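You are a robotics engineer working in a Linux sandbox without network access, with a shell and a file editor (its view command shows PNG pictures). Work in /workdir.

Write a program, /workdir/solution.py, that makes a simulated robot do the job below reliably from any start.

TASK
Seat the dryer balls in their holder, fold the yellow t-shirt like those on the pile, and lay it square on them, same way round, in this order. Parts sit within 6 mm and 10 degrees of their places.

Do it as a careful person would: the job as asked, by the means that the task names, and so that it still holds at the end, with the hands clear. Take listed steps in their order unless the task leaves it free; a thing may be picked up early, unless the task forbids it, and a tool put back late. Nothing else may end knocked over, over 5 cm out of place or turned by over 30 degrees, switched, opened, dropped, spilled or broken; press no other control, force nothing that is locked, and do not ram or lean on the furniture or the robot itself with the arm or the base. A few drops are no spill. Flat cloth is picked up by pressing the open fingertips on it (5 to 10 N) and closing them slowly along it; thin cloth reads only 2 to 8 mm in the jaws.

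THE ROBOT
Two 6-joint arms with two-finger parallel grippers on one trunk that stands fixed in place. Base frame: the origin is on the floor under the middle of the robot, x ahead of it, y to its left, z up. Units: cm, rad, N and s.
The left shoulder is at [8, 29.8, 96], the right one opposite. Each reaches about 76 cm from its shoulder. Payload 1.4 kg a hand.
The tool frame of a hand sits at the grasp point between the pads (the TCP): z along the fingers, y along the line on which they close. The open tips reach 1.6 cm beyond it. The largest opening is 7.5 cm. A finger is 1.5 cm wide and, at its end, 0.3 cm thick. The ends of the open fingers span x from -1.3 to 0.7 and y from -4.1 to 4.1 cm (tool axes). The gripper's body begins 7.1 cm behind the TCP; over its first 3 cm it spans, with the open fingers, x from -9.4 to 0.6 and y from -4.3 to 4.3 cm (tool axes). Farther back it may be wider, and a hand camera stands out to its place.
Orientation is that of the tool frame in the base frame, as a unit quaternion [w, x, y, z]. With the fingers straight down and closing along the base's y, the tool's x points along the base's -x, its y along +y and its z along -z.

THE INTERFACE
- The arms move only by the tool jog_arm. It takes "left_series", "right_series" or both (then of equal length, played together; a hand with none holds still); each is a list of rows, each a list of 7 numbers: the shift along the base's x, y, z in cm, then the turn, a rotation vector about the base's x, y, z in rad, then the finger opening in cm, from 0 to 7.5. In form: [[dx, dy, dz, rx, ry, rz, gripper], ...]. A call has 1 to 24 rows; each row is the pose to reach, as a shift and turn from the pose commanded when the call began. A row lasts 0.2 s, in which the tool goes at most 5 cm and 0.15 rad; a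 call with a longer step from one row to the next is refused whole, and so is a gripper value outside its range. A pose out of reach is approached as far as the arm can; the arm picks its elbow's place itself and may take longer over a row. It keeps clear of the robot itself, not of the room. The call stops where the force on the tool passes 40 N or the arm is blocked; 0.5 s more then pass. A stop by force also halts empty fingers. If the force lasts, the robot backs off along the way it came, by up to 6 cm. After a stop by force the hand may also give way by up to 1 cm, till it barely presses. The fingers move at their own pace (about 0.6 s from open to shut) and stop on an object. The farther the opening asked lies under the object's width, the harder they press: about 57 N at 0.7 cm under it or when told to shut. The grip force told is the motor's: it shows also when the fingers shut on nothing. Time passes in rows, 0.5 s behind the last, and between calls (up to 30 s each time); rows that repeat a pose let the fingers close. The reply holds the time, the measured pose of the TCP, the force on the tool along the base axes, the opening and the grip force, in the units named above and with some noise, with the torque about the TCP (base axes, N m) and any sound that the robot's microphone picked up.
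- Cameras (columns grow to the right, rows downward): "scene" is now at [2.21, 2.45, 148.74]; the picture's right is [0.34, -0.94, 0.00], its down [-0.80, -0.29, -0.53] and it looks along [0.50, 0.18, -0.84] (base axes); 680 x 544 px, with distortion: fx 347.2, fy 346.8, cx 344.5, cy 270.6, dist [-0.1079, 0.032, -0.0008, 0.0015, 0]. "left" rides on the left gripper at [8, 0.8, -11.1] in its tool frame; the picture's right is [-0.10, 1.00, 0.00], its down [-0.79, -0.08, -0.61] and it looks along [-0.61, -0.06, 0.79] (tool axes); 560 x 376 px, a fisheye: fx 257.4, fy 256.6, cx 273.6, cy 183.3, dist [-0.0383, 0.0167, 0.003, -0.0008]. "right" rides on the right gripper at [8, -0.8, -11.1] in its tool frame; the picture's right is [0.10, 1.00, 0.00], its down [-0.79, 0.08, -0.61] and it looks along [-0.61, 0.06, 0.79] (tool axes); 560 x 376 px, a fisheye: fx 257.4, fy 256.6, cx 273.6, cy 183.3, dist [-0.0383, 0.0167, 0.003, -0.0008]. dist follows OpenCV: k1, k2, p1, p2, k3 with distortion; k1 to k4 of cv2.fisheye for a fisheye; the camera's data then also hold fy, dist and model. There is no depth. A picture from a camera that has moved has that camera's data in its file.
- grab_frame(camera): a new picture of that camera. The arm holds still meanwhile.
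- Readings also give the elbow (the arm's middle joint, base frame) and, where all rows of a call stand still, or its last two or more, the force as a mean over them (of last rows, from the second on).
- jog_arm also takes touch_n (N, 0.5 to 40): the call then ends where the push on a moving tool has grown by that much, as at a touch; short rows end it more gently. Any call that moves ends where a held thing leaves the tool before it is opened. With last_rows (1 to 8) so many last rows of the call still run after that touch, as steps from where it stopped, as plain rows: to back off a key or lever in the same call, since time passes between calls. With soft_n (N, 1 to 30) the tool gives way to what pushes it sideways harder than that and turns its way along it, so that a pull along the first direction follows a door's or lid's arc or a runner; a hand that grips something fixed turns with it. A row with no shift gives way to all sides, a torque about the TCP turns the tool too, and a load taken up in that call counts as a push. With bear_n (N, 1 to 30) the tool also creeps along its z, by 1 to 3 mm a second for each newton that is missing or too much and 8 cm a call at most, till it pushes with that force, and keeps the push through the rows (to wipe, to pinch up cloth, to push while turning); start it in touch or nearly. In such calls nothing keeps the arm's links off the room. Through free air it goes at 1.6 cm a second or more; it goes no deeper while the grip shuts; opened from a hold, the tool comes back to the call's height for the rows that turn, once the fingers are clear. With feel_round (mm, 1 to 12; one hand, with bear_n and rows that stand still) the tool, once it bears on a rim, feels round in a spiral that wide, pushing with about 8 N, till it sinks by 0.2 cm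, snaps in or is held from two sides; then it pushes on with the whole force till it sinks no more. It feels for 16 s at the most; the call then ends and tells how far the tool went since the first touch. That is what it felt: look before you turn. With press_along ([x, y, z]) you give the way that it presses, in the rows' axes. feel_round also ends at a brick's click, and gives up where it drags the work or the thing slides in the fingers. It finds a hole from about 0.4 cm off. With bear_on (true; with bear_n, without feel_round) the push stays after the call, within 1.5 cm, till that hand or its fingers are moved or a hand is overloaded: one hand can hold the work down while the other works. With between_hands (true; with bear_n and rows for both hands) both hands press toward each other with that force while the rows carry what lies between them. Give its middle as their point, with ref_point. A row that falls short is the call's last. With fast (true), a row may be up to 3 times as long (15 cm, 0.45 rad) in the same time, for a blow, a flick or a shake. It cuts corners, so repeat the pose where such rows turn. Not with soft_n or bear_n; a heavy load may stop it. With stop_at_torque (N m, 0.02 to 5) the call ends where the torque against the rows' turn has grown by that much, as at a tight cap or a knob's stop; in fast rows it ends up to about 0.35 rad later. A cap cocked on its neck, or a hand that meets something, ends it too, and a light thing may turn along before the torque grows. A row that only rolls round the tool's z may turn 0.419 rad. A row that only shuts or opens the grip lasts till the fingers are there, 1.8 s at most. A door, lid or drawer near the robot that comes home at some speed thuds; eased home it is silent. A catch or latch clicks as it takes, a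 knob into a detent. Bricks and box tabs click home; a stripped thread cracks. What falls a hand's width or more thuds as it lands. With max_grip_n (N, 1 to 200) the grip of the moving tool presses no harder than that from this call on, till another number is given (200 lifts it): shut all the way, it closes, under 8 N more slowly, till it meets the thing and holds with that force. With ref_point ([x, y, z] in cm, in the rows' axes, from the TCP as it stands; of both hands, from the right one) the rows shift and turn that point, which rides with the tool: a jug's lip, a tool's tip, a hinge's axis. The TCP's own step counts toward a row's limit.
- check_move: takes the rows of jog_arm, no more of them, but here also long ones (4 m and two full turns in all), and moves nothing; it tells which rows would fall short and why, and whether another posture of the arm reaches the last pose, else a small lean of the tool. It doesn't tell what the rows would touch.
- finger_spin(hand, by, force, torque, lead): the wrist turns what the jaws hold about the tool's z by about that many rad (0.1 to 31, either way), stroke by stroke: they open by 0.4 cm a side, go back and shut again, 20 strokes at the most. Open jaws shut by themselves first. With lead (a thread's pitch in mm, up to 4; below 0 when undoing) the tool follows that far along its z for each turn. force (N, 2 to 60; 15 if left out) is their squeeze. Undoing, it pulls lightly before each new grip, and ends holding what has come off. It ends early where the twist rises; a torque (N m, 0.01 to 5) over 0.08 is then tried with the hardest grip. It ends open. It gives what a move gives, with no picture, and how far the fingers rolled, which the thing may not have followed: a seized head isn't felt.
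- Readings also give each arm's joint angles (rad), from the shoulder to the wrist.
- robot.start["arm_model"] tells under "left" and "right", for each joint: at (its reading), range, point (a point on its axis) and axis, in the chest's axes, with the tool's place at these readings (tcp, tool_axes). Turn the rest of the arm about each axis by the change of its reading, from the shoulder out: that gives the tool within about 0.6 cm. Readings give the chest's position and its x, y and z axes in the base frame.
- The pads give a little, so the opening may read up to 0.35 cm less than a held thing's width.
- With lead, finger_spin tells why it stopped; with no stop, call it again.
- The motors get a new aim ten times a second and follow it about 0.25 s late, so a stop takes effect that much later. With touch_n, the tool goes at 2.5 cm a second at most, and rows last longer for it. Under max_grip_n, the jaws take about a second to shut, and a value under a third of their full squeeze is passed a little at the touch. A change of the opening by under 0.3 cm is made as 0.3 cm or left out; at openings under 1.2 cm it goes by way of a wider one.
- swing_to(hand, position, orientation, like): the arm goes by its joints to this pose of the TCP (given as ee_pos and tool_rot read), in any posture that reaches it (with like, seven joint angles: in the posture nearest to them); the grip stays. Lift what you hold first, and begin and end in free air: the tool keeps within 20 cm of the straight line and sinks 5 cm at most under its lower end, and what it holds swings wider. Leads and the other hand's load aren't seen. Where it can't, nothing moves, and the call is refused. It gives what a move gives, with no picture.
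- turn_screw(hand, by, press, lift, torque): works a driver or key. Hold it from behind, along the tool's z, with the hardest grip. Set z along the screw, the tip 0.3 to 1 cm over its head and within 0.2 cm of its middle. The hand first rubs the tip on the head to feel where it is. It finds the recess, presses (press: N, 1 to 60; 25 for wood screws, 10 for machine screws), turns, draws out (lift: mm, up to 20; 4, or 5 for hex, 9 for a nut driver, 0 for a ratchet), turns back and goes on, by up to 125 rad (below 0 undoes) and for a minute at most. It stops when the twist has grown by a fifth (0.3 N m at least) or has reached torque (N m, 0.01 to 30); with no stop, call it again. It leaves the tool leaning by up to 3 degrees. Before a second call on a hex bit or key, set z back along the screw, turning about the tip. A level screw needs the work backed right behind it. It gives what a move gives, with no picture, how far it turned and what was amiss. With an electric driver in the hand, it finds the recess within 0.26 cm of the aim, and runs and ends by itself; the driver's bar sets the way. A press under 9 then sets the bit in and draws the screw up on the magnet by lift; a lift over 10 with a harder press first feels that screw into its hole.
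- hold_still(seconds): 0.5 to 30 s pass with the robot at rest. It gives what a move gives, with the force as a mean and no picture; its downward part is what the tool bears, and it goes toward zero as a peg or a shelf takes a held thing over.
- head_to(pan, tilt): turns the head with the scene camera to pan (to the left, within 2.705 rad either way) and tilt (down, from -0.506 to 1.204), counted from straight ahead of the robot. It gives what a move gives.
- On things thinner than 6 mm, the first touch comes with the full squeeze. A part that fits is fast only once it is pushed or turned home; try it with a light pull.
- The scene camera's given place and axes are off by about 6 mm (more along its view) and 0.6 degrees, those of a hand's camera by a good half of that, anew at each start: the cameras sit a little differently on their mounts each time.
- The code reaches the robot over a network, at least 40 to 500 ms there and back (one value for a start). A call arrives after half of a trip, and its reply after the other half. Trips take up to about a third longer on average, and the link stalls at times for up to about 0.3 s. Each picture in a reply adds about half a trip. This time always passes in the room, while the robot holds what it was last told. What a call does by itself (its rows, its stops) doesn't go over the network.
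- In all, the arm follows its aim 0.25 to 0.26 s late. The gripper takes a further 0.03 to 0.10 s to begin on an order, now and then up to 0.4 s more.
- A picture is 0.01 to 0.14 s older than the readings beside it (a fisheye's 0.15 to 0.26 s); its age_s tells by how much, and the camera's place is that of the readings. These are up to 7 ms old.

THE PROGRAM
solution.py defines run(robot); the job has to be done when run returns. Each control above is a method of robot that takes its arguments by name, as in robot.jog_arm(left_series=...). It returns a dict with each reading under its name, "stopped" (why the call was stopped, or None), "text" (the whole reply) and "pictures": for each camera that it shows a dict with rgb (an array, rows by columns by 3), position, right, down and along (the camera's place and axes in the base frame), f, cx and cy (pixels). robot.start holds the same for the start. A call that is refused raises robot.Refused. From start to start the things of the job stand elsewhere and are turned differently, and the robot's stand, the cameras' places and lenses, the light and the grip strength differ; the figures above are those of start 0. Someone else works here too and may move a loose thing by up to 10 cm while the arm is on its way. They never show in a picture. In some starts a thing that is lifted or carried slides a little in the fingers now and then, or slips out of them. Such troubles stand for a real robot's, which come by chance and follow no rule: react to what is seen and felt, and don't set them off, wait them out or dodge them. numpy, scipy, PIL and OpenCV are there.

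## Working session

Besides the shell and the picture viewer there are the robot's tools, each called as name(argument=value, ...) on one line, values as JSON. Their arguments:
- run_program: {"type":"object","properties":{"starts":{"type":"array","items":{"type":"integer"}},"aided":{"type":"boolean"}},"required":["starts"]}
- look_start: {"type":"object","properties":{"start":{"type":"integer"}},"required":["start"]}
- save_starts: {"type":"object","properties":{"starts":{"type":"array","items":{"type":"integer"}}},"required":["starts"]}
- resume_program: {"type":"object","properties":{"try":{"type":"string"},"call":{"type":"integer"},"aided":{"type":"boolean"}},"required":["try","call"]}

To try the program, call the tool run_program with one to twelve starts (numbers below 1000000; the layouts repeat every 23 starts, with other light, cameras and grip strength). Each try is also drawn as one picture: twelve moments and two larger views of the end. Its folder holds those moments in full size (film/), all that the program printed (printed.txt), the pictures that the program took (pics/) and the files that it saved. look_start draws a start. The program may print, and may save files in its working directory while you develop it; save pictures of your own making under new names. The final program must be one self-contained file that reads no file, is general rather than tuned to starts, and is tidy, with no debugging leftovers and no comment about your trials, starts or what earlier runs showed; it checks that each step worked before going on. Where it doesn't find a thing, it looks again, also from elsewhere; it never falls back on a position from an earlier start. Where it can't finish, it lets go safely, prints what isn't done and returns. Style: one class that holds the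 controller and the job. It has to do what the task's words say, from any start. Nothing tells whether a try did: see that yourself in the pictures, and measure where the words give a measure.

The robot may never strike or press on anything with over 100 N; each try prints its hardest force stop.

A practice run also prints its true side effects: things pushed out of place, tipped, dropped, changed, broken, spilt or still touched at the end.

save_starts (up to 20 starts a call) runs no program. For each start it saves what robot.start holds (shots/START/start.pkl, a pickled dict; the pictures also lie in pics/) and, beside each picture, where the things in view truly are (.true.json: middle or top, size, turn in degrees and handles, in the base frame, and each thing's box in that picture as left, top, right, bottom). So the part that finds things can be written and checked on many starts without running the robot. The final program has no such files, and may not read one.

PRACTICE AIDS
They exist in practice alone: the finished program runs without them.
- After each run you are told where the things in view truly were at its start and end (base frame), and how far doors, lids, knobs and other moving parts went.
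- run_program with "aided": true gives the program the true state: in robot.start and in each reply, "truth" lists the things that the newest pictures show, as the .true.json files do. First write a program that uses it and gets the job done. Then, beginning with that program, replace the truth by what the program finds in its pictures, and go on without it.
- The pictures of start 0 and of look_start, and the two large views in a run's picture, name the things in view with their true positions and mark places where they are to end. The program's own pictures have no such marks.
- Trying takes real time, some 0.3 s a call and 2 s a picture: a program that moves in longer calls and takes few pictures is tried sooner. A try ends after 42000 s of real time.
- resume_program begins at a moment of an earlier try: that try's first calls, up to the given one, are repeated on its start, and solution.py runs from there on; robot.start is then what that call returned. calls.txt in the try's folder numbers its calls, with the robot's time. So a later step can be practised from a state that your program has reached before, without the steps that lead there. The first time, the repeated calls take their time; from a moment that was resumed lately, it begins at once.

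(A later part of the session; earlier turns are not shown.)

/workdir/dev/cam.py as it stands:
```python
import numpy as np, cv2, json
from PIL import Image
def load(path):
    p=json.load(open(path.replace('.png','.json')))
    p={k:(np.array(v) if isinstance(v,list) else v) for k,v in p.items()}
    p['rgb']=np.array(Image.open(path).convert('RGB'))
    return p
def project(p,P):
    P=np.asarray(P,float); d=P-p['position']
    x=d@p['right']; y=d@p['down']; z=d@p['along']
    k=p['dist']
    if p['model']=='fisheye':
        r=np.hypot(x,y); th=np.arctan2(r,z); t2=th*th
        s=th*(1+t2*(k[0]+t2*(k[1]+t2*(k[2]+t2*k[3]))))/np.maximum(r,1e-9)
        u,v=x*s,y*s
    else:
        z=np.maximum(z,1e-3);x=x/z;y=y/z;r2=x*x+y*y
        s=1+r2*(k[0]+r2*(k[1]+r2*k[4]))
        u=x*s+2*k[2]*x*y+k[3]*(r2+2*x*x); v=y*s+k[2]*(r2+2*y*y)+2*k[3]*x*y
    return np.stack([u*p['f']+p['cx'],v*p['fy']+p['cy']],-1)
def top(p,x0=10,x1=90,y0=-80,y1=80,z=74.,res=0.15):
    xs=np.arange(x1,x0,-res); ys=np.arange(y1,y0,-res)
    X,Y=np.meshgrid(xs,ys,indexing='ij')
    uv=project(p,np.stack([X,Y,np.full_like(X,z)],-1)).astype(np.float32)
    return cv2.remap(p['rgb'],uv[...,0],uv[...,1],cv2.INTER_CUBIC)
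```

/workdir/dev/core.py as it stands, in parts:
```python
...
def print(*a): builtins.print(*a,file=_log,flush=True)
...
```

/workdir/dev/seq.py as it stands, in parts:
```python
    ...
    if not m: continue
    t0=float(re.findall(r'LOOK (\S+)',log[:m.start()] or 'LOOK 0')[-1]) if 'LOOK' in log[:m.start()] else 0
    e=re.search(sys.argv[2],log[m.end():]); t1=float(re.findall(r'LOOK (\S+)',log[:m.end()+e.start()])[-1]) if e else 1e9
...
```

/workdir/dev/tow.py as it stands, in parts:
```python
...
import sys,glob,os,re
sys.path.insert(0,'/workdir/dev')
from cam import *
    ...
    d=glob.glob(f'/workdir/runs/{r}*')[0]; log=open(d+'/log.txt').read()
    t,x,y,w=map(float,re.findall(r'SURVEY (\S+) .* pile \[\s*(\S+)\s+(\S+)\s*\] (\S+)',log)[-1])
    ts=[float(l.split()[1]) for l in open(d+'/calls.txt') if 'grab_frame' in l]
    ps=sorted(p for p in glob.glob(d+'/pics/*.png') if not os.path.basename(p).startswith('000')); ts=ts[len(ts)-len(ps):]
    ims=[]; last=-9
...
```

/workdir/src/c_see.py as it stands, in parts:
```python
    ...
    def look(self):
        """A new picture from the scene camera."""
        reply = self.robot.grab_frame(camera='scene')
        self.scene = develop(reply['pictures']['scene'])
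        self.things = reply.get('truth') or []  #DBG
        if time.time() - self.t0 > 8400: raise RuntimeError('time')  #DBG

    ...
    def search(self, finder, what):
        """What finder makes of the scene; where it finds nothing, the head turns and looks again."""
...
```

View /tmp/b.png

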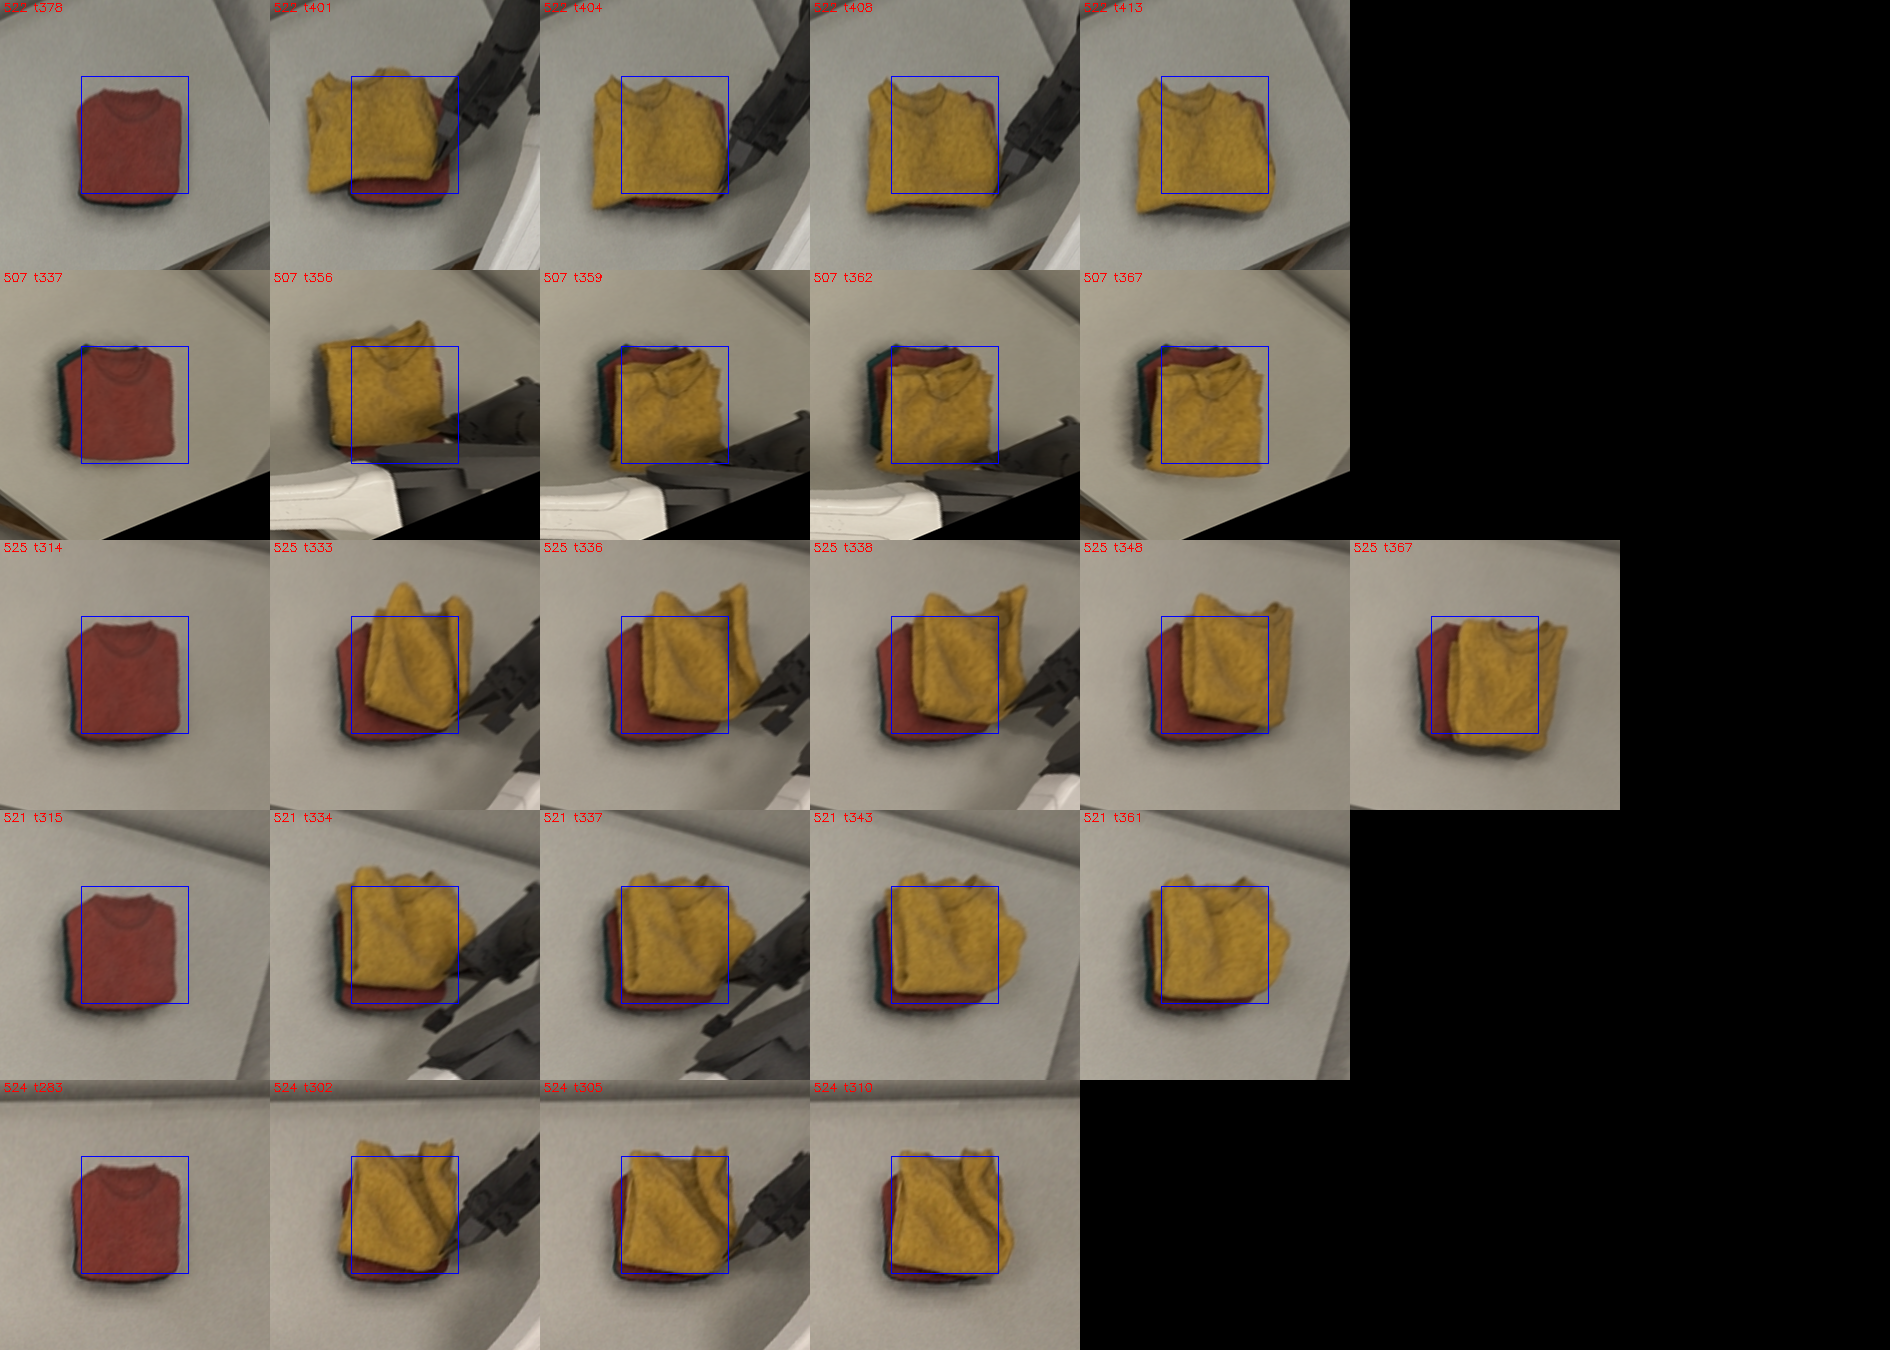

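View /tmp/a.png

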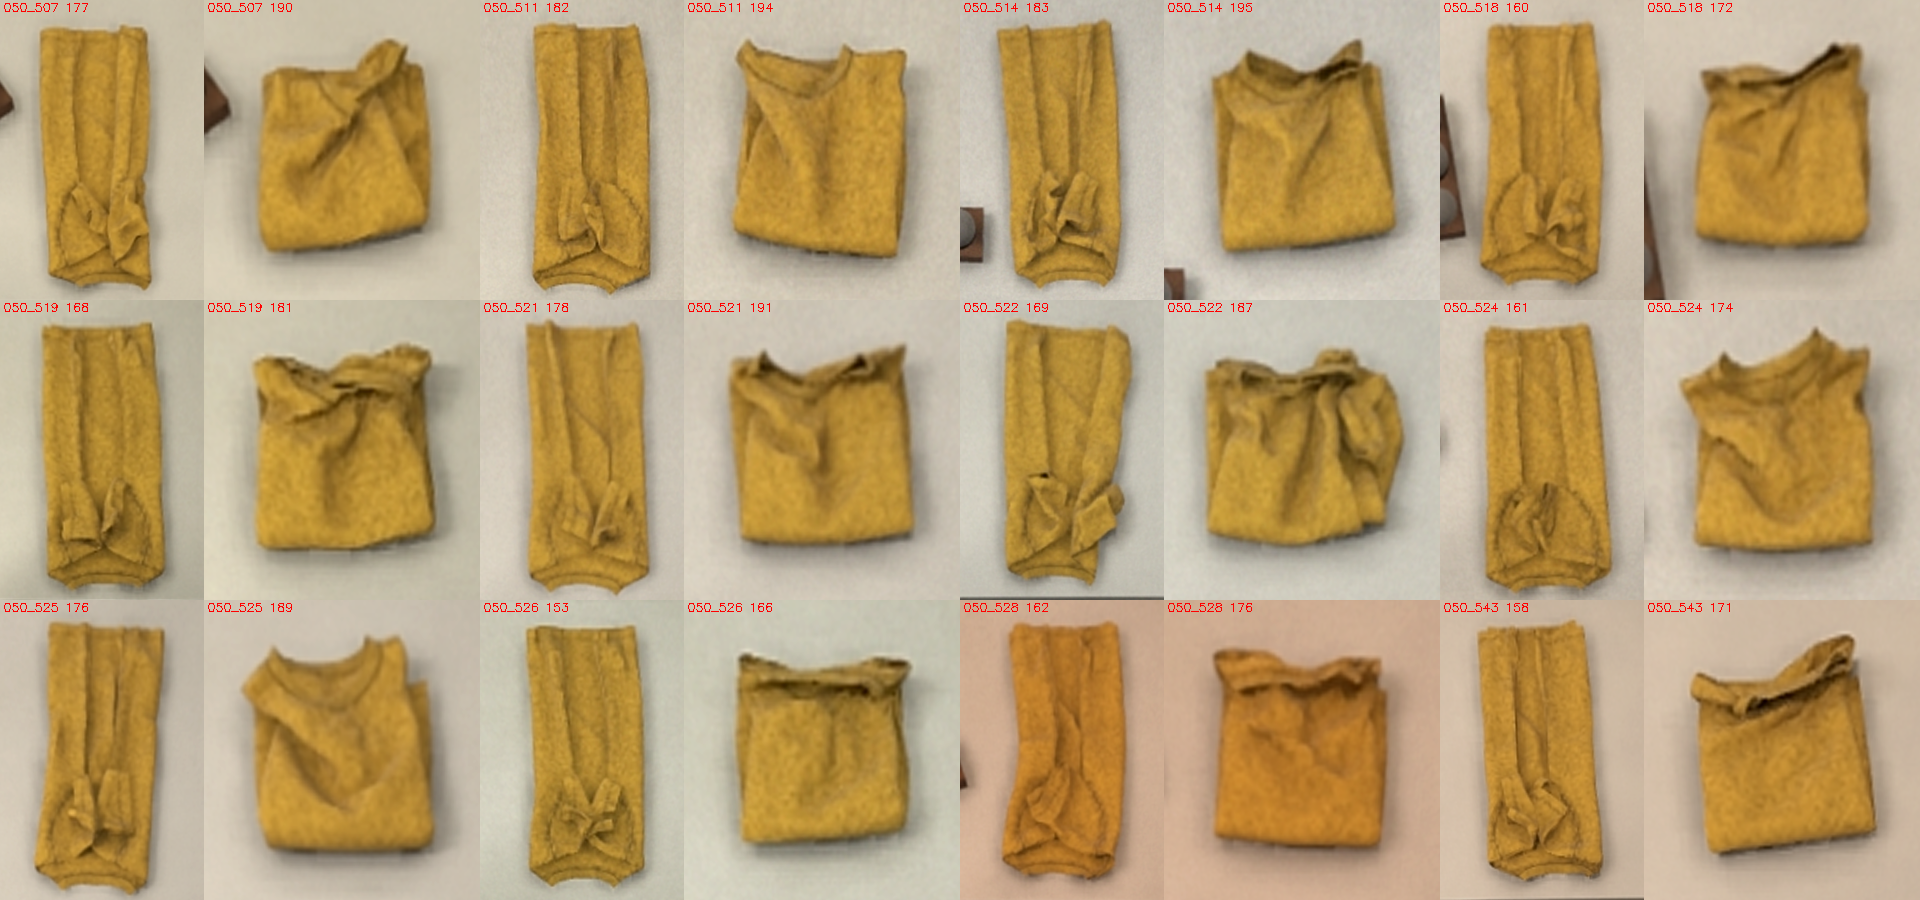

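```bash
cd /workdir; cat > dev/first.py <<'E'
import sys,glob,re,os
import numpy as np
np.set_printoptions(precision=1,suppress=True,linewidth=150)
num=lambda s:np.array(s.split(),float)
rows=[]
for d in [d for r in sys.argv[1:] for d in sorted(glob.glob(f'/workdir/runs/{r}*'))]:
    log=open(d+'/log.txt').read()
    if 'DRAG' not in log: continue
    m=re.findall(r'pile \[(.*?)\] (\S+)',log)[-1]; c=num(m[0]); yaw=float(m[1]); w=np.radians(yaw); M=np.array([[np.cos(w),np.sin(w)],[-np.sin(w),np.cos(w)]]); U=np.array([[1,1],[1,-1]])/2**.5
    i=log.rindex('DRAG'); pre,post=log[:i],log[i:]
    m=re.match(r'DRAG \[(.*?)\] \[(.*?)\] turn (\S+) lift (\S+)',post); spot,goal,turn,lift=num(m[1]),num(m[2]),float(m[3]),float(m[4])
    tb=re.findall(r'tow bend (\S+) (\S+) ok (\S+) len (\S+)',pre)[-1]
    pk=re.findall(r'packet \[(.*?)\] (\S+) L (\S+) W (\S+)',pre)[-1]; o=num(pk[0])
    loc=spot-o; a=np.radians(float(pk[1])); loc=np.array([[np.cos(a),np.sin(a)],[-np.sin(a),np.cos(a)]])@loc
    aim=M@(goal-c)-loc
    W=re.findall(r'WATCH \[(.*?)\] (\S+) (\S+) (\S+)',post)
    if not W: continue
    s=U@(num(W[0][0])-aim); th=float(W[0][1])
    S=int(d.split('start')[1]); way=M@(goal-spot)
    rows.append((S%23,os.path.basename(d),turn,tb[0],tb[1],float(tb[3]),np.degrees(np.arctan2(way[1],way[0]))+135,lift,U@aim,s,th,s[1]-0.075*th,float(W[0][2]),float(W[0][3]),float(pk[2]),float(pk[3])))
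for r in sorted(rows,key=lambda r:r[6]): print('L%-2d %s turn %4.0f slack %s %s len %3.0f dir %4.0f lift %.1f aim %s uv %s th %5.1f w %5.1f  LW %.1f %.1f was %.1f %.1f'%r)
E
python3 dev/first.py 047 048 049 050; python3 dev/resp.py 046 047 048 049 050 | cut -c1-150 | head -50
```

```text
L1  048_start484 turn   37 slack 4 0.4 len  58 dir   11 lift 14.5 aim [1.4 0.2] uv [-0.3 -0.5] th   7.4 w  -1.0  LW 19.2 21.9 was 20.8 18.5
L4  049_start510 turn   34 slack 4 0.4 len  50 dir   11 lift 14.5 aim [1.4 0.9] uv [ 0.3 -1.5] th   1.0 w  -1.6  LW 19.3 20.6 was 19.3 18.7
L4  047_start464 turn   32 slack 4 0.4 len  51 dir   12 lift 14.5 aim [0.1 0.7] uv [ 0.5 -0.3] th  -3.1 w  -0.1  LW 19.2 17.6 was 20.5 16.7
L1  050_start507 turn   29 slack 4 0.4 len  60 dir   12 lift 14.5 aim [1.4 1.1] uv [ 3.  -1.8] th   8.3 w  -2.5  LW 19.2 18.7 was 19.4 17.9
L12 050_start518 turn   21 slack 4 0.4 len  30 dir   15 lift 14.5 aim [1.5 1. ] uv [-0.3 -1.8] th   4.8 w  -2.2  LW 18.8 19.4 was 19.3 17.3
L12 048_start495 turn   25 slack 4 0.4 len  28 dir   16 lift 14.5 aim [1.4 0.4] uv [ 0.  -1.1] th   7.0 w  -1.7  LW 18.8 18.6 was 19.2 16.6
L20 048_start503 turn   21 slack 4 0.4 len  55 dir   17 lift 14.5 aim [1.4 0.3] uv [-0.2 -0.4] th  -0.9 w  -0.3  LW 20.3 20.7 was 19.8 17.6
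L20 050_start526 turn   25 slack 4 0.4 len  53 dir   18 lift 14.5 aim [1.4 1.1] uv [ 0.9 -2.2] th   6.0 w  -2.7  LW 19.1 20.1 was 18.6 16.7
L22 048_start505 turn   23 slack 4 0.4 len  48 dir   22 lift 14.5 aim [1.4 0.3] uv [ 1.3 -1.2] th   5.7 w  -1.6  LW 20.0 18.8 was 18.6 17.1
L14 050_start543 turn    6 slack 4 0.4 len  35 dir   24 lift 14.5 aim [1.4 1. ] uv [0.9 0.2] th  -0.1 w   0.2  LW 19.7 17.7 was 19.4 17.9
L9  047_start469 turn   30 slack 4 0.4 len  45 dir   24 lift 14.5 aim [-0.1  0.7] uv [-1.3  0.9] th   0.1 w   0.8  LW 19.4 19.0 was 18.7 17.3
L14 047_start474 turn   11 slack 4 0.4 len  40 dir   24 lift 14.5 aim [-0.   0.7] uv [-0.1 -1.4] th   8.1 w  -2.0  LW 20.4 18.7 was 20.4 17.4
L9  049_start515 turn   20 slack 4 0.4 len  40 dir   25 lift 14.5 aim [1.5 1. ] uv [-0.8 -1. ] th  -0.4 w  -1.0  LW 19.9 19.6 was 20.2 18.3
L22 050_start528 turn   25 slack 4 0.4 len  52 dir   27 lift 14.5 aim [1.4 1. ] uv [0.2 0.3] th  -0.1 w   0.3  LW 19.9 19.5 was 18.9 17.4
L14 049_start520 turn   27 slack 4 0.4 len  34 dir   30 lift 14.5 aim [1.4 1. ] uv [ 1.5 -0.9] th  13.5 w  -1.9  LW 20.2 24.8 was 18.0 24.6
L7  047_start467 turn   -5 slack 4 0.4 len  58 dir   30 lift 14.5 aim [0.1 0.6] uv [-2.3  0.3] th   1.2 w   0.2  LW 19.6 17.8 was 20.7 16.5
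L17 049_start523 turn   -9 slack 4 0.4 len  61 dir   31 lift 14.5 aim [1.4 1. ] uv [-1.2 -1.7] th  -0.4 w  -1.6  LW 19.6 18.0 was 20.6 18.3
L7  049_start513 turn   -4 slack 4 0.4 len  55 dir   33 lift 14.5 aim [1.4 1. ] uv [-0.9  0.1] th   5.3 w  -0.3  LW 20.6 18.3 was 19.5 16.8
L17 047_start477 turn    1 slack 4 0.4 len  68 dir   33 lift 14.5 aim [0.1 0.7] uv [-2.2  0.8] th   1.0 w   0.8  LW 20.2 18.4 was 19.4 16.2
L11 049_start517 turn   -5 slack 4 0.4 len  54 dir   35 lift 14.5 aim [1.4 1. ] uv [-0.6 -2.2] th   5.2 w  -2.5  LW 19.8 19.1 was 19.8 18.1
L10 049_start516 turn  -20 slack 4 0.4 len  38 dir   36 lift 14.5 aim [1.4 1. ] uv [-0.6 -0.6] th  -4.1 w  -0.2  LW 20.8 18.6 was 20.3 17.6
L19 050_start525 turn    8 slack 4 0.4 len  51 dir   37 lift 14.5 aim [1.4 1. ] uv [-1.2  2.5] th -14.2 w   3.6  LW 21.6 18.0 was 20.9 17.8
L10 047_start470 turn  -17 slack 4 0.4 len  45 dir   38 lift 14.5 aim [0.  0.7] uv [ 0.5 -0.4] th  -6.2 w   0.1  LW 20.7 15.8 was 20.0 16.0
L8  050_start514 turn   -9 slack 4 0.4 len  62 dir   38 lift 14.5 aim [1.3 1.1] uv [-0.1 -1.9] th   4.5 w  -2.3  LW 19.2 18.1 was 19.4 17.2
L19 048_start502 turn   12 slack 4 0.4 len  47 dir   38 lift 14.5 aim [1.4 0.3] uv [ 0.3 -0.2] th  -4.3 w   0.2  LW 19.1 17.6 was 19.3 16.8
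L6  047_start466 turn    9 slack 4 0.4 len  56 dir   39 lift 14.5 aim [0.  0.7] uv [-0.  -1.4] th   4.0 w  -1.7  LW 20.4 18.0 was 18.4 17.1
L8  048_start491 turn  -10 slack 4 0.4 len  65 dir   40 lift 14.5 aim [1.4 0.3] uv [-2.1  0.9] th  -9.0 w   1.6  LW 21.0 19.8 was 20.2 18.5
L6  049_start512 turn   19 slack 4 0.4 len  51 dir   40 lift 14.5 aim [1.4 1.1] uv [0.4 1. ] th   4.5 w   0.7  LW 20.1 19.7 was 19.6 17.6
L8  047_start468 turn    3 slack 4 0.4 len  62 dir   41 lift 14.5 aim [0.  0.8] uv [ 0.7 -1.3] th   1.2 w  -1.4  LW 20.6 22.3 was 19.3 17.8
L15 050_start521 turn   12 slack 4 0.4 len  61 dir   43 lift 14.5 aim [1.4 1. ] uv [0.2 0.5] th  -2.9 w   0.7  LW 19.3 22.5 was 18.8 17.3
L15 048_start498 turn   21 slack 4 0.4 len  54 dir   43 lift 14.5 aim [1.4 0.3] uv [ 3.4 -1.6] th  11.1 w  -2.4  LW 18.4 21.6 was 19.2 21.3
L18 050_start524 turn   -7 slack 4 0.4 len  51 dir   43 lift 14.5 aim [1.4 1. ] uv [ 0.2 -0.5] th  -5.8 w  -0.1  LW 21.4 18.3 was 21.0 18.7
L18 048_start501 turn    1 slack 4 0.4 len  44 dir   45 lift 14.5 aim [1.3 0.3] uv [ 1.6 -2. ] th   3.5 w  -2.3  LW 19.3 19.1 was 17.4 17.8
L3  047_start463 turn   -5 slack 4 0.4 len  68 dir   49 lift 14.5 aim [0.1 0.7] uv [0.4 0.2] th   1.8 w   0.1  LW 20.9 18.6 was 18.9 16.1
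L13 048_start496 turn   -9 slack 4 0.4 len  53 dir   50 lift 14.5 aim [1.4 0.2] uv [-0.5  0.8] th  -3.5 w   1.0  LW 20.7 19.0 was 20.5 18.8
L21 047_start481 turn   -0 slack 4 0.4 len  67 dir   50 lift 14.5 aim [0.  0.6] uv [-0.1  1.7] th  -1.5 w   1.8  LW 21.0 17.0 was 19.1 16.1
L13 050_start519 turn   -6 slack 4 0.4 len  53 dir   50 lift 14.5 aim [1.3 1. ] uv [-0.  -0.4] th   4.3 w  -0.7  LW 21.4 19.4 was 19.5 18.2
L3  049_start509 turn   -4 slack 4 0.4 len  63 dir   50 lift 14.5 aim [1.4 1. ] uv [ 1.5 -1.3] th   1.2 w  -1.4  LW 20.3 17.0 was 18.1 15.8
L21 049_start527 turn   -1 slack 4 0.4 len  66 dir   54 lift 14.5 aim [1.4 0.9] uv [-1.2  2.2] th -15.1 w   3.4  LW 20.3 18.1 was 19.5 16.9
L16 050_start522 turn  -25 slack 4 0.4 len  58 dir   61 lift 14.5 aim [1.4 0.9] uv [ 3.2 -4.1] th   4.3 w  -4.5  LW 19.0 21.6 was 18.9 19.3
L16 048_start499 turn  -33 slack 4 0.4 len  65 dir   62 lift 14.5 aim [1.3 0.3] uv [ 0.3 -2. ] th  -1.9 w  -1.8  LW 20.3 19.3 was 20.2 19.1
L2  047_start462 turn    9 slack 16 0.32 len  71 dir   65 lift 14.5 aim [0.  0.7] uv [-0.9  0.5] th  -0.4 w   0.5  LW 21.6 17.4 was 19.4 16.8
L2  049_start508 turn    0 slack 22 0.4 len  63 dir   66 lift 14.5 aim [1.5 0.9] uv [-1.2  0.8] th   8.6 w   0.1  LW 21.2 20.1 was 19.1 18.4
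L0  049_start506 turn  -41 slack 4 0.4 len  56 dir   73 lift 14.5 aim [1.4 1.1] uv [-0.  -0.2] th -27.4 w   1.8  LW 18.6 18.2 was 19.6 16.9
L5  050_start511 turn  -15 slack 16 0.24 len  63 dir   78 lift 14.5 aim [1.4 1. ] uv [1.2 0. ] th  -7.7 w   0.6  LW 20.0 17.1 was 20.2 17.0
L0  047_start460 turn  -31 slack 4 0.4 len  57 dir   79 lift 14.5 aim [-0.   0.7] uv [ 0. -0.] th  -9.4 w   0.7  LW 19.4 16.7 was 18.6 16.9
L5  048_start488 turn  -26 slack 16 0.24 len  62 dir   80 lift 14.5 aim [1.4 0.4] uv [-0.1 -1. ] th  -1.3 w  -0.9  LW 20.0 17.4 was 20.6 18.2
du dv 60 
 [[ 0.91  0.03]
 [ 0.02  0.33]
 [-0.63  4.38]] [0.26 0.22 3.57]
du dv 1 60 
 [[ 0.8   0.06 -0.27]
 [-0.01  0.35 -0.08]
 [-0.61  4.37  0.05]] [0.22 0.22 3.56]
du dv th*du 60 
 [[ 0.91  0.02  0.03]
 [ 0.02  0.33  0.01]
 [-0.69  4.22  1.54]] [0.26 0.22 3.55]
439 left state [-1.91  6.43 -5.79] move [ 0.52 -7.41] delta [ 0.35 -5.02 -7.23]
439 left state [ -1.56   1.41 -13.02] move [-0.36 -1.66] delta [-0.14 -1.56  2.51]
441 left state [-0.71  2.69  0.6 ] move [ 0.9  -3.28] delta [ 0.71 -2.4  -0.44]
442 left state [-1.56  1.27 -6.84] move [ 0.26 -1.43] delta [ 0.   -0.71  0.72]
446 left state [-1.34  1.91 -2.64] move [ 0.87 -2.43] delta [ 0.   -1.13 -4.11]
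452 left state [-0.35  3.89 -0.44] move [ 0.37 -3.56] delta [ 0.71 -3.68  0.29]
459 left state [-0.57  1.84 -1.39] move [ 0.23 -2.55] delta [ 0.21 -1.91  4.46]
460 left state [-0.92  1.63 -1.13] move [ 0.81 -1.83] delta [ 0.07 -1.06 -3.67]
462 left state [-0.99  1.27 -0.94] move [ 0.53 -2.49] delta [ 0.42 -2.26 -1.02]
469 left state [-1.48  1.63  0.79] move [ 1.72 -2.26] delta [ 0.57 -1.7  -7.7 ]
477 left state [-2.19  1.48  1.19] move [ 2.6 -2.2] delta [  0.92  -1.34 -10.7 ]
481 left state [-0.07  2.33 -3.37] move [-0.61 -3.02] delta [-0.57 -2.97  4.12]
491 left state [-1.06  2.33  1.41] move [ 0.54 -2.68] delta [-0.21 -1.48 -2.17]
506 left state [-1.56  3.96  0.43] move [-0.04 -4.22] delta [-0.28 -2.83  4.69]
512 left state [-0.07  1.48  1.08] move [ 0.03 -2.08] delta [-0.71 -1.13 -0.09]
527 left state [-0.57  4.24 -2.29] move [-1.27 -4.37] delta [-1.27 -3.25  9.92]
511 left state [-0.85  1.84 -1.21] move [-0.52 -2.06] delta [-0.14 -1.41  4.54]
521 left state [0.   1.98 5.24] move [ 1.57 -1.91] delta [ 0.21 -1.2  -3.16]
525 left state [-0.85  3.68 -6.61] move [-2.54 -3.84] delta [-2.4  -2.97  1.59]
528 left state [-0.14  1.27  0.97] move [ 0.31 -2.  ] delta [ 0.07 -1.2  -1.67]
first [ 0.94  0.46 -1.41  4.29] [ 1.47  1.43  8.63 20.21]
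[[ 1.   -0.53  0.36  0.08]
 [-0.53  1.   -0.6   0.1 ]
 [ 0.36 -0.6   1.    0.39]
 [ 0.08  0.1   0.39  1.  ]]
437:0.2,-1.2,-10 438:3.0,-0.6,4 439:-0.8,5.0,-41 441:-0.4,2.5,-4 442:-0.0,0.6,-6 445:-0.7,1.0,-1 446:-1.4,1.6,-9 449:-0.8,0.6,-2 452:1.1,3.2,-9 453:1.
```

```bash
cd /workdir; cat >> dev/resp.py <<'E'
Q=[p for p in P if p[1]=='left' and p[0] not in ('439',)]
X=np.array([p[3] for p in Q]); Y=np.array([p[4] for p in Q]); S=np.array([p[2] for p in Q])
for nm,A in (('du dv',X),('du dv 1',np.c_[X,np.ones(len(X))]),('du dv th',np.c_[X,S[:,2]])):
    B=np.linalg.lstsq(A,Y,rcond=None)[0]; print('LEFT',nm,len(X),'\n',B.T,(Y-A@B).std(0))
# commanded against actual
for r in sys.argv[1:]:
  for d in sorted(glob.glob(f'/workdir/runs/{r}*')):
    log=open(d+'/log.txt').read()
    w=np.radians(float(re.findall(r'pile \[.*?\] (\S+)',log)[-1])); M=np.array([[np.cos(w),np.sin(w)],[-np.sin(w),np.cos(w)]])
    for m in re.finditer(r'PULL (\S+) \[(.*?)\] \[(.*?)\]\n(.*?)drawn \S+ \S+ \[\(array\(\[(.*?)\]',log,re.S):
        c=num(re.findall(r'closed \S+ \S+ \[(.*?)\]',m[4])[-1]); print('CMD',d[-3:],m[1],U@M@(num(m[3])-num(m[2])),U@M@(num(m[5].replace(',',' '))-c)[:2])
E
python3 dev/resp.py 046 047 048 049 050 | sed -n '/^LEFT/,$p' | cut -c1-150; python3 - <<'E'
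import sys,glob,re,os
import numpy as np
U=np.array([[1,1],[1,-1]])/2**.5
for r in ('048','049','050'):
  for d in sorted(glob.glob(f'/workdir/runs/{r}*')):
    log=open(d+'/log.txt').read(); out=[]
    for l in log.splitlines():
        if l.startswith('WATCH'):
            m=re.match(r'WATCH \[(.*?)\] (\S+) (\S+) (\S+)',l); s=U@np.array(m[1].split(),float); out.append('%4.1f %4.1f %3.0f'%(*s,float(m[2])))
        if l.startswith('PULL'): out.append(l.split()[1][0].upper())
    print(d[-3:],'L%-2d'%(int(d[-3:])%23),' | '.join(out))
E
```

```text
LEFT du dv 18 
 [[ 0.56  0.09]
 [ 0.1   0.74]
 [-3.24 -0.34]] [0.38 0.4  2.88]
LEFT du dv 1 18 
 [[ 0.63 -0.04 -0.41]
 [ 0.02  0.92  0.54]
 [-2.91 -1.07 -2.17]] [0.37 0.38 2.84]
LEFT du dv th 18 
 [[ 0.56  0.09 -0.  ]
 [ 0.11  0.75 -0.01]
 [-3.68 -0.47  0.32]] [0.38 0.4  2.79]
CMD 439 left [ 1.13 -6.57] [ 0.52 -7.41]
CMD 439 left [-0.54 -1.43] [-0.36 -1.66]
CMD 441 left [ 0.89 -2.67] [ 0.9  -3.28]
CMD 442 left [ 0.26 -1.21] [ 0.26 -1.43]
CMD 446 left [ 0.79 -1.99] [ 0.87 -2.43]
CMD 452 left [ 0.22 -3.82] [ 0.37 -3.56]
CMD 459 left [ 0.26 -1.78] [ 0.23 -2.55]
CMD 460 left [ 0.7  -1.55] [ 0.81 -1.83]
CMD 462 left [ 0.83 -1.25] [ 0.53 -2.49]
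CMD 469 left [ 1.66 -1.63] [ 1.72 -2.26]
CMD 477 left [ 2.37 -1.42] [ 2.6 -2.2]
CMD 481 left [-0.51 -2.24] [-0.61 -3.02]
CMD 491 left [ 0.5  -2.32] [ 0.54 -2.68]
CMD 506 left [-0.36 -3.7 ] [-0.04 -4.22]
CMD 512 left [ 0.28 -1.53] [ 0.03 -2.08]
CMD 527 left [-1.3  -3.87] [-1.27 -4.37]
CMD 511 left [-0.43 -1.79] [-0.52 -2.06]
CMD 521 left [ 1.66 -1.73] [ 1.57 -1.91]
CMD 525 left [-2.37 -3.  ] [-2.54 -3.84]
CMD 528 left [ 0.32 -1.24] [ 0.31 -2.  ]
484 L1   1.1 -0.2   7 |  0.1 -1.1   1 | -0.3 -1.1   4 | -0.3 -1.1   4
488 L5   1.3 -0.6  -1 | -0.1 -0.8   1 | -0.6 -0.7  -1 | -0.6 -0.7  -1
491 L8  -0.8  1.2  -9 | -0.9  1.9  -4 | -0.8  2.1  -2 | -1.1  2.3   1 | L | -1.3  0.8  -1 | -1.1  0.8  -1
494 L11 
495 L12  1.5 -0.8   7 |  0.1 -1.6   1 | -0.1 -1.6   1 | -0.1 -1.6   1
496 L13  0.8  1.0  -3 | -0.1  1.2   1 | -0.4  1.3   0 | -0.5  1.2   1
498 L15  4.8 -1.3  11 |  0.1 -1.8   4 | -0.6 -2.1   0 | -0.6 -2.1   1 | -0.6 -2.1   1
499 L16  1.6 -1.6  -2 |  0.1 -1.6  -0 | -0.3 -1.6   1 | -0.3 -1.6   1
501 L18  3.0 -1.7   4 |  0.2 -2.5   2 |  0.0 -2.5   3
502 L19  1.7  0.1  -4 |  0.1  0.5   1 | -0.1  0.6   1 | -0.1  0.6   1
503 L20  1.2 -0.1  -1 | -0.1  0.1  -0 |  0.0  0.0  -0 |  0.1  0.1  -0
505 L22  2.8 -0.9   6 |  0.3 -1.6   3 |  0.3 -1.6   2 |  0.3 -1.6   3
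506 L0   1.4  0.8 -27 |  0.0  2.0 -12 | -0.6  3.2  -3 | -1.6  4.0   0 | L | -1.8  1.1   5
508 L2   0.3  1.7   9 | -0.4  0.9   3 | -0.4  0.8   3
509 L3   2.9 -0.4   1 | -0.0 -1.0   2 | -0.1 -1.1   2
510 L4   1.7 -0.6   1 |  0.0 -0.6  -0 | -0.1 -0.6  -0
512 L6   1.8  2.1   5 |  0.1  1.6   1 | -0.1  1.5   1 | L | -0.8  0.4   1
513 L7   0.6  1.1   5 | -0.1  0.5   0 |  0.0  0.4  -0
515 L9   0.6 -0.1  -0 |  0.6 -0.1  -0
516 L10  0.8  0.5  -4 | -0.1  0.7  -1 | -0.8  0.9   1
517 L11  0.8 -1.1   5 |  0.1 -1.6   1 | -0.1 -1.6   1
520 L14  2.9  0.1  14 |  0.1 -0.5   0 | -0.1 -0.9  -2
523 L17  0.1 -0.7  -0 | -0.2 -0.6  -0
527 L21  0.2  3.2 -15 | -0.6  4.4  -4 | -0.6  4.9  -1 | -0.6  4.2  -2 | L | -1.8  1.0   8
507 L1   4.4 -0.7   8 |  0.3 -2.1   4 | -0.1 -2.7   1 | -0.4 -2.8   0
511 L5   2.6  1.1  -8 | -0.5  1.8  -2 | -0.8  1.8  -1 | L | -1.0  0.4   3
514 L8   1.3 -0.8   4 | -0.1 -1.5   0 | -0.1 -1.6  -0
518 L12  1.1 -0.8   5 |  0.0 -1.4   1 | -0.5 -1.5  -1
519 L13  1.3  0.6   4 | -0.2  0.1   1 | -0.4  0.1   1
521 L15  1.6  1.5  -3 |  0.1  1.9   3 |  0.0  2.0   5 | L |  0.2  0.8   2
522 L16  4.6 -3.2   4 |  1.0 -3.0   2 | -0.1 -3.0   1 | -0.4 -3.0   1
524 L18  1.6  0.5  -6 | -0.3  0.6  -2 | -0.7  0.7  -1
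525 L19  0.1  3.5 -14 | -0.5  4.6   5 | -0.7  4.5   2 | -0.8  3.7  -7 | L | -3.3  0.7  -5
526 L20  2.3 -1.1   6 |  0.3 -1.7   1 |  0.2 -1.8   1
528 L22  1.6  1.3  -0 | -0.1  1.3   1 | -0.1  1.3   1 | L | -0.1  0.1  -1
543 L14  2.3  1.1  -0 | -0.1  1.0   1 | -0.1  0.8   0
```

```bash
cd /workdir; cat > dev/pulls.py <<'E'
"""pulls.py RUN...: the stack before and after each run's corner pulls"""
import sys,glob,os,re
sys.path.insert(0,'/workdir/dev')
from cam import *
S=int(os.environ.get('S',240)); D=34; ims=[]
for d in [d for r in sys.argv[1:] for d in sorted(glob.glob(f'/workdir/runs/{r}*'))]:
    log=open(d+'/log.txt').read()
    if 'PULL' not in log: continue
    t,x,y,w=map(float,re.findall(r'SURVEY (\S+) .* pile \[\s*(\S+)\s+(\S+)\s*\] (\S+)',log)[-1])
    t0=float(re.findall(r'LOOK (\S+)',log[:log.index('PULL')])[-1])
    ts=[float(l.split()[1]) for l in open(d+'/calls.txt') if 'grab_frame' in l]
    ps=sorted(p for p in glob.glob(d+'/pics/*.png') if not os.path.basename(p).startswith('000')); ts=ts[len(ts)-len(ps):]
    sc=[p for u,p in zip(ts,ps) if 'scene' in p and u>=t0-0.1]
    for p in (sc[0],sc[-1]):
            P=load(p); g=np.linspace(D/2,-D/2,S); A,B=np.meshgrid(g,g,indexing='ij'); c,s=np.cos(np.radians(w)),np.sin(np.radians(w))
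            uv=project(P,np.stack([x+A*c-B*s,y+A*s+B*c,A*0+79.3],-1)).astype(np.float32)
            im=cv2.remap(P['rgb'],uv[...,0],uv[...,1],cv2.INTER_CUBIC)
            k=S/D; cv2.rectangle(im,(int(S/2-8.7*k),int(S/2-9.5*k)),(int(S/2+8.7*k),int(S/2+9.5*k)),(0,0,255),1)
            cv2.putText(im,os.path.basename(d)[9:],(3,11),0,0.4,(255,0,0),1); ims.append(im)
C=8; ims+=[ims[0]*0]*(-len(ims)%C)
Image.fromarray(np.vstack([np.hstack(ims[k:k+C]) for k in range(0,len(ims),C)])).save('/tmp/a.png')
E
python3 dev/pulls.py 046 047 048 049 050
```

```text
(no output)
```

View /tmp/a.png

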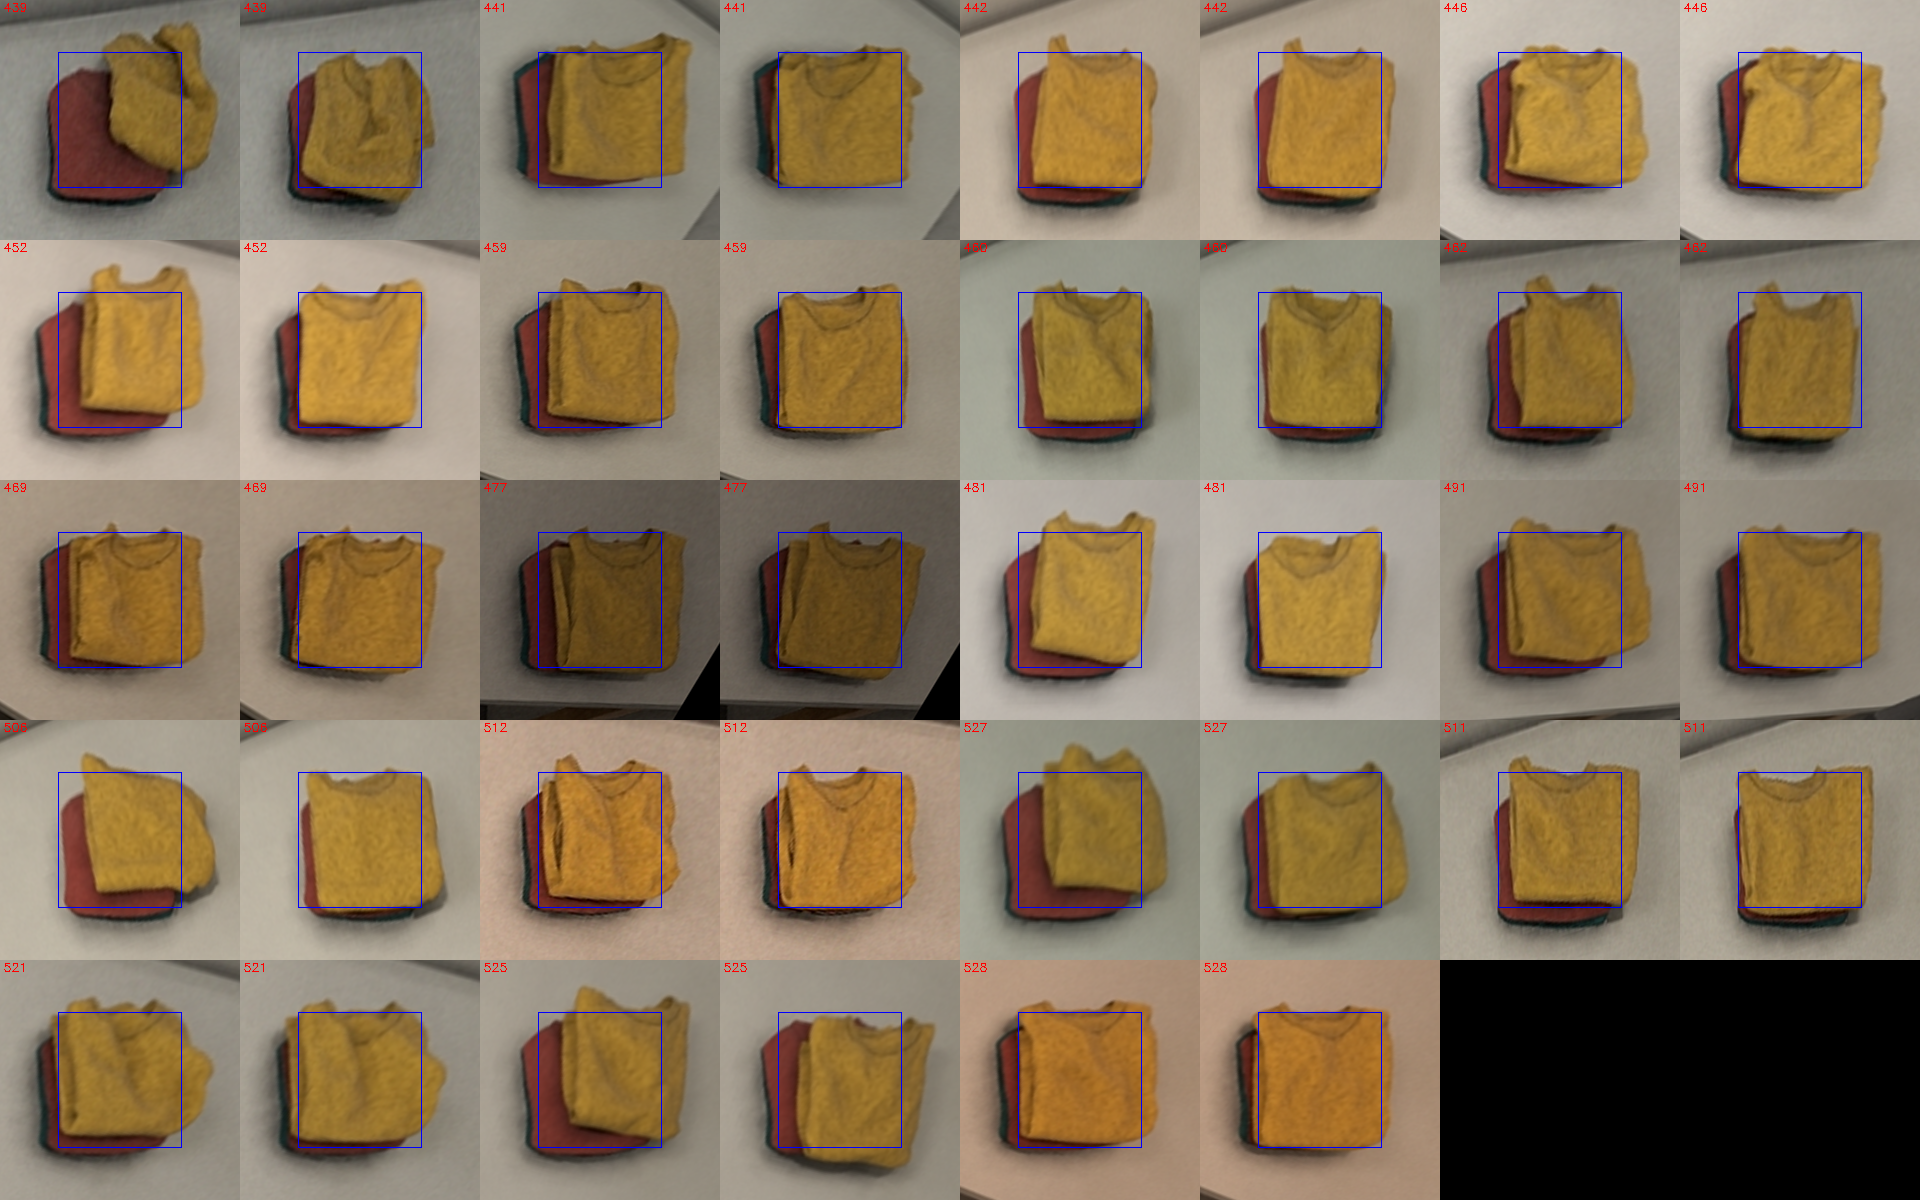

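```bash
cd /workdir; python3 - <<'E'
import sys,glob,re,os
import numpy as np
for d in sorted(glob.glob('/workdir/runs/04[3-9]*')+glob.glob('/workdir/runs/050*')):
    if not os.path.exists(d+'/log.txt'): continue
    log=open(d+'/log.txt').read(); out=[]
    for l in log.splitlines():
        if l.startswith('LAY'):
            out.append('H' if re.search(r'\] \(np.float64\(1[23]|\] \(1[23]',l) else 'S' if re.search(r'\] \[ *1',l) else 'k')
        if l.startswith('STROKE'): out.append('%s%.1f'%(l.split()[1][0],float(l.split()[3])))
        if l.startswith('SIDE') and l.split()[1]!=l.split()[2]: out.append('[%s %.1f]'%(l.split()[1][0],float(l.split()[4])))
        if l.startswith('FAILED'): out.append('FAIL')
    s=' '.join(out)
    if s.count('H')!=1 or re.search(r' 1[0-7]\.\d\]',s) or s.count('S')!=1: print(os.path.basename(d).replace('start',''),'L%-2d'%(int(d.split('start')[1])%23),s)
E
```

```text
043_348 L3  k S H [l 16.9] [r 20.5]
043_351 L6  k S H [l 15.6] [r 21.0]
043_352 L7  k S H [r 19.0] [l 15.2]
043_356 L11 k S k [l 14.3] [r 16.6]
043_358 L13 k S H [l 16.9] [r 17.1]
043_359 L14 k S H [r 17.1] [l 20.8] FAIL
043_363 L18 k S H [l 15.9] [r 18.0]
043_366 L21 k S H [l 15.4] [r 20.5]
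044_370 L2  k S H H [l 20.4] [r 19.8] FAIL
044_373 L5  k S H [l 15.9] [r 14.8]
044_376 L8  k S H H [l 19.3] [r 16.8]
044_377 L9  k S H [l 16.3] [r 17.7]
044_380 L12 H S k S H [l 18.8] [r 13.9]
044_383 L15 k S H [l 15.9] [r 20.7]
044_384 L16 k S H [l 20.4] [r 15.9]
044_388 L20 k S H [r 21.0] [l 13.5] [l 10.7]
044_390 L22 k S H [l 15.9] [r 18.0]
044_391 L0  H S k [r 12.9] [l 18.8]
044_395 L4  k S H [l 17.0] [r 18.8]
045_415 L1  k k k k k k k k k S k FAILTraceback (most recent call last):
  File "<stdin>", line 9, in <module>
ValueError: could not convert string to float: 'extent'
```

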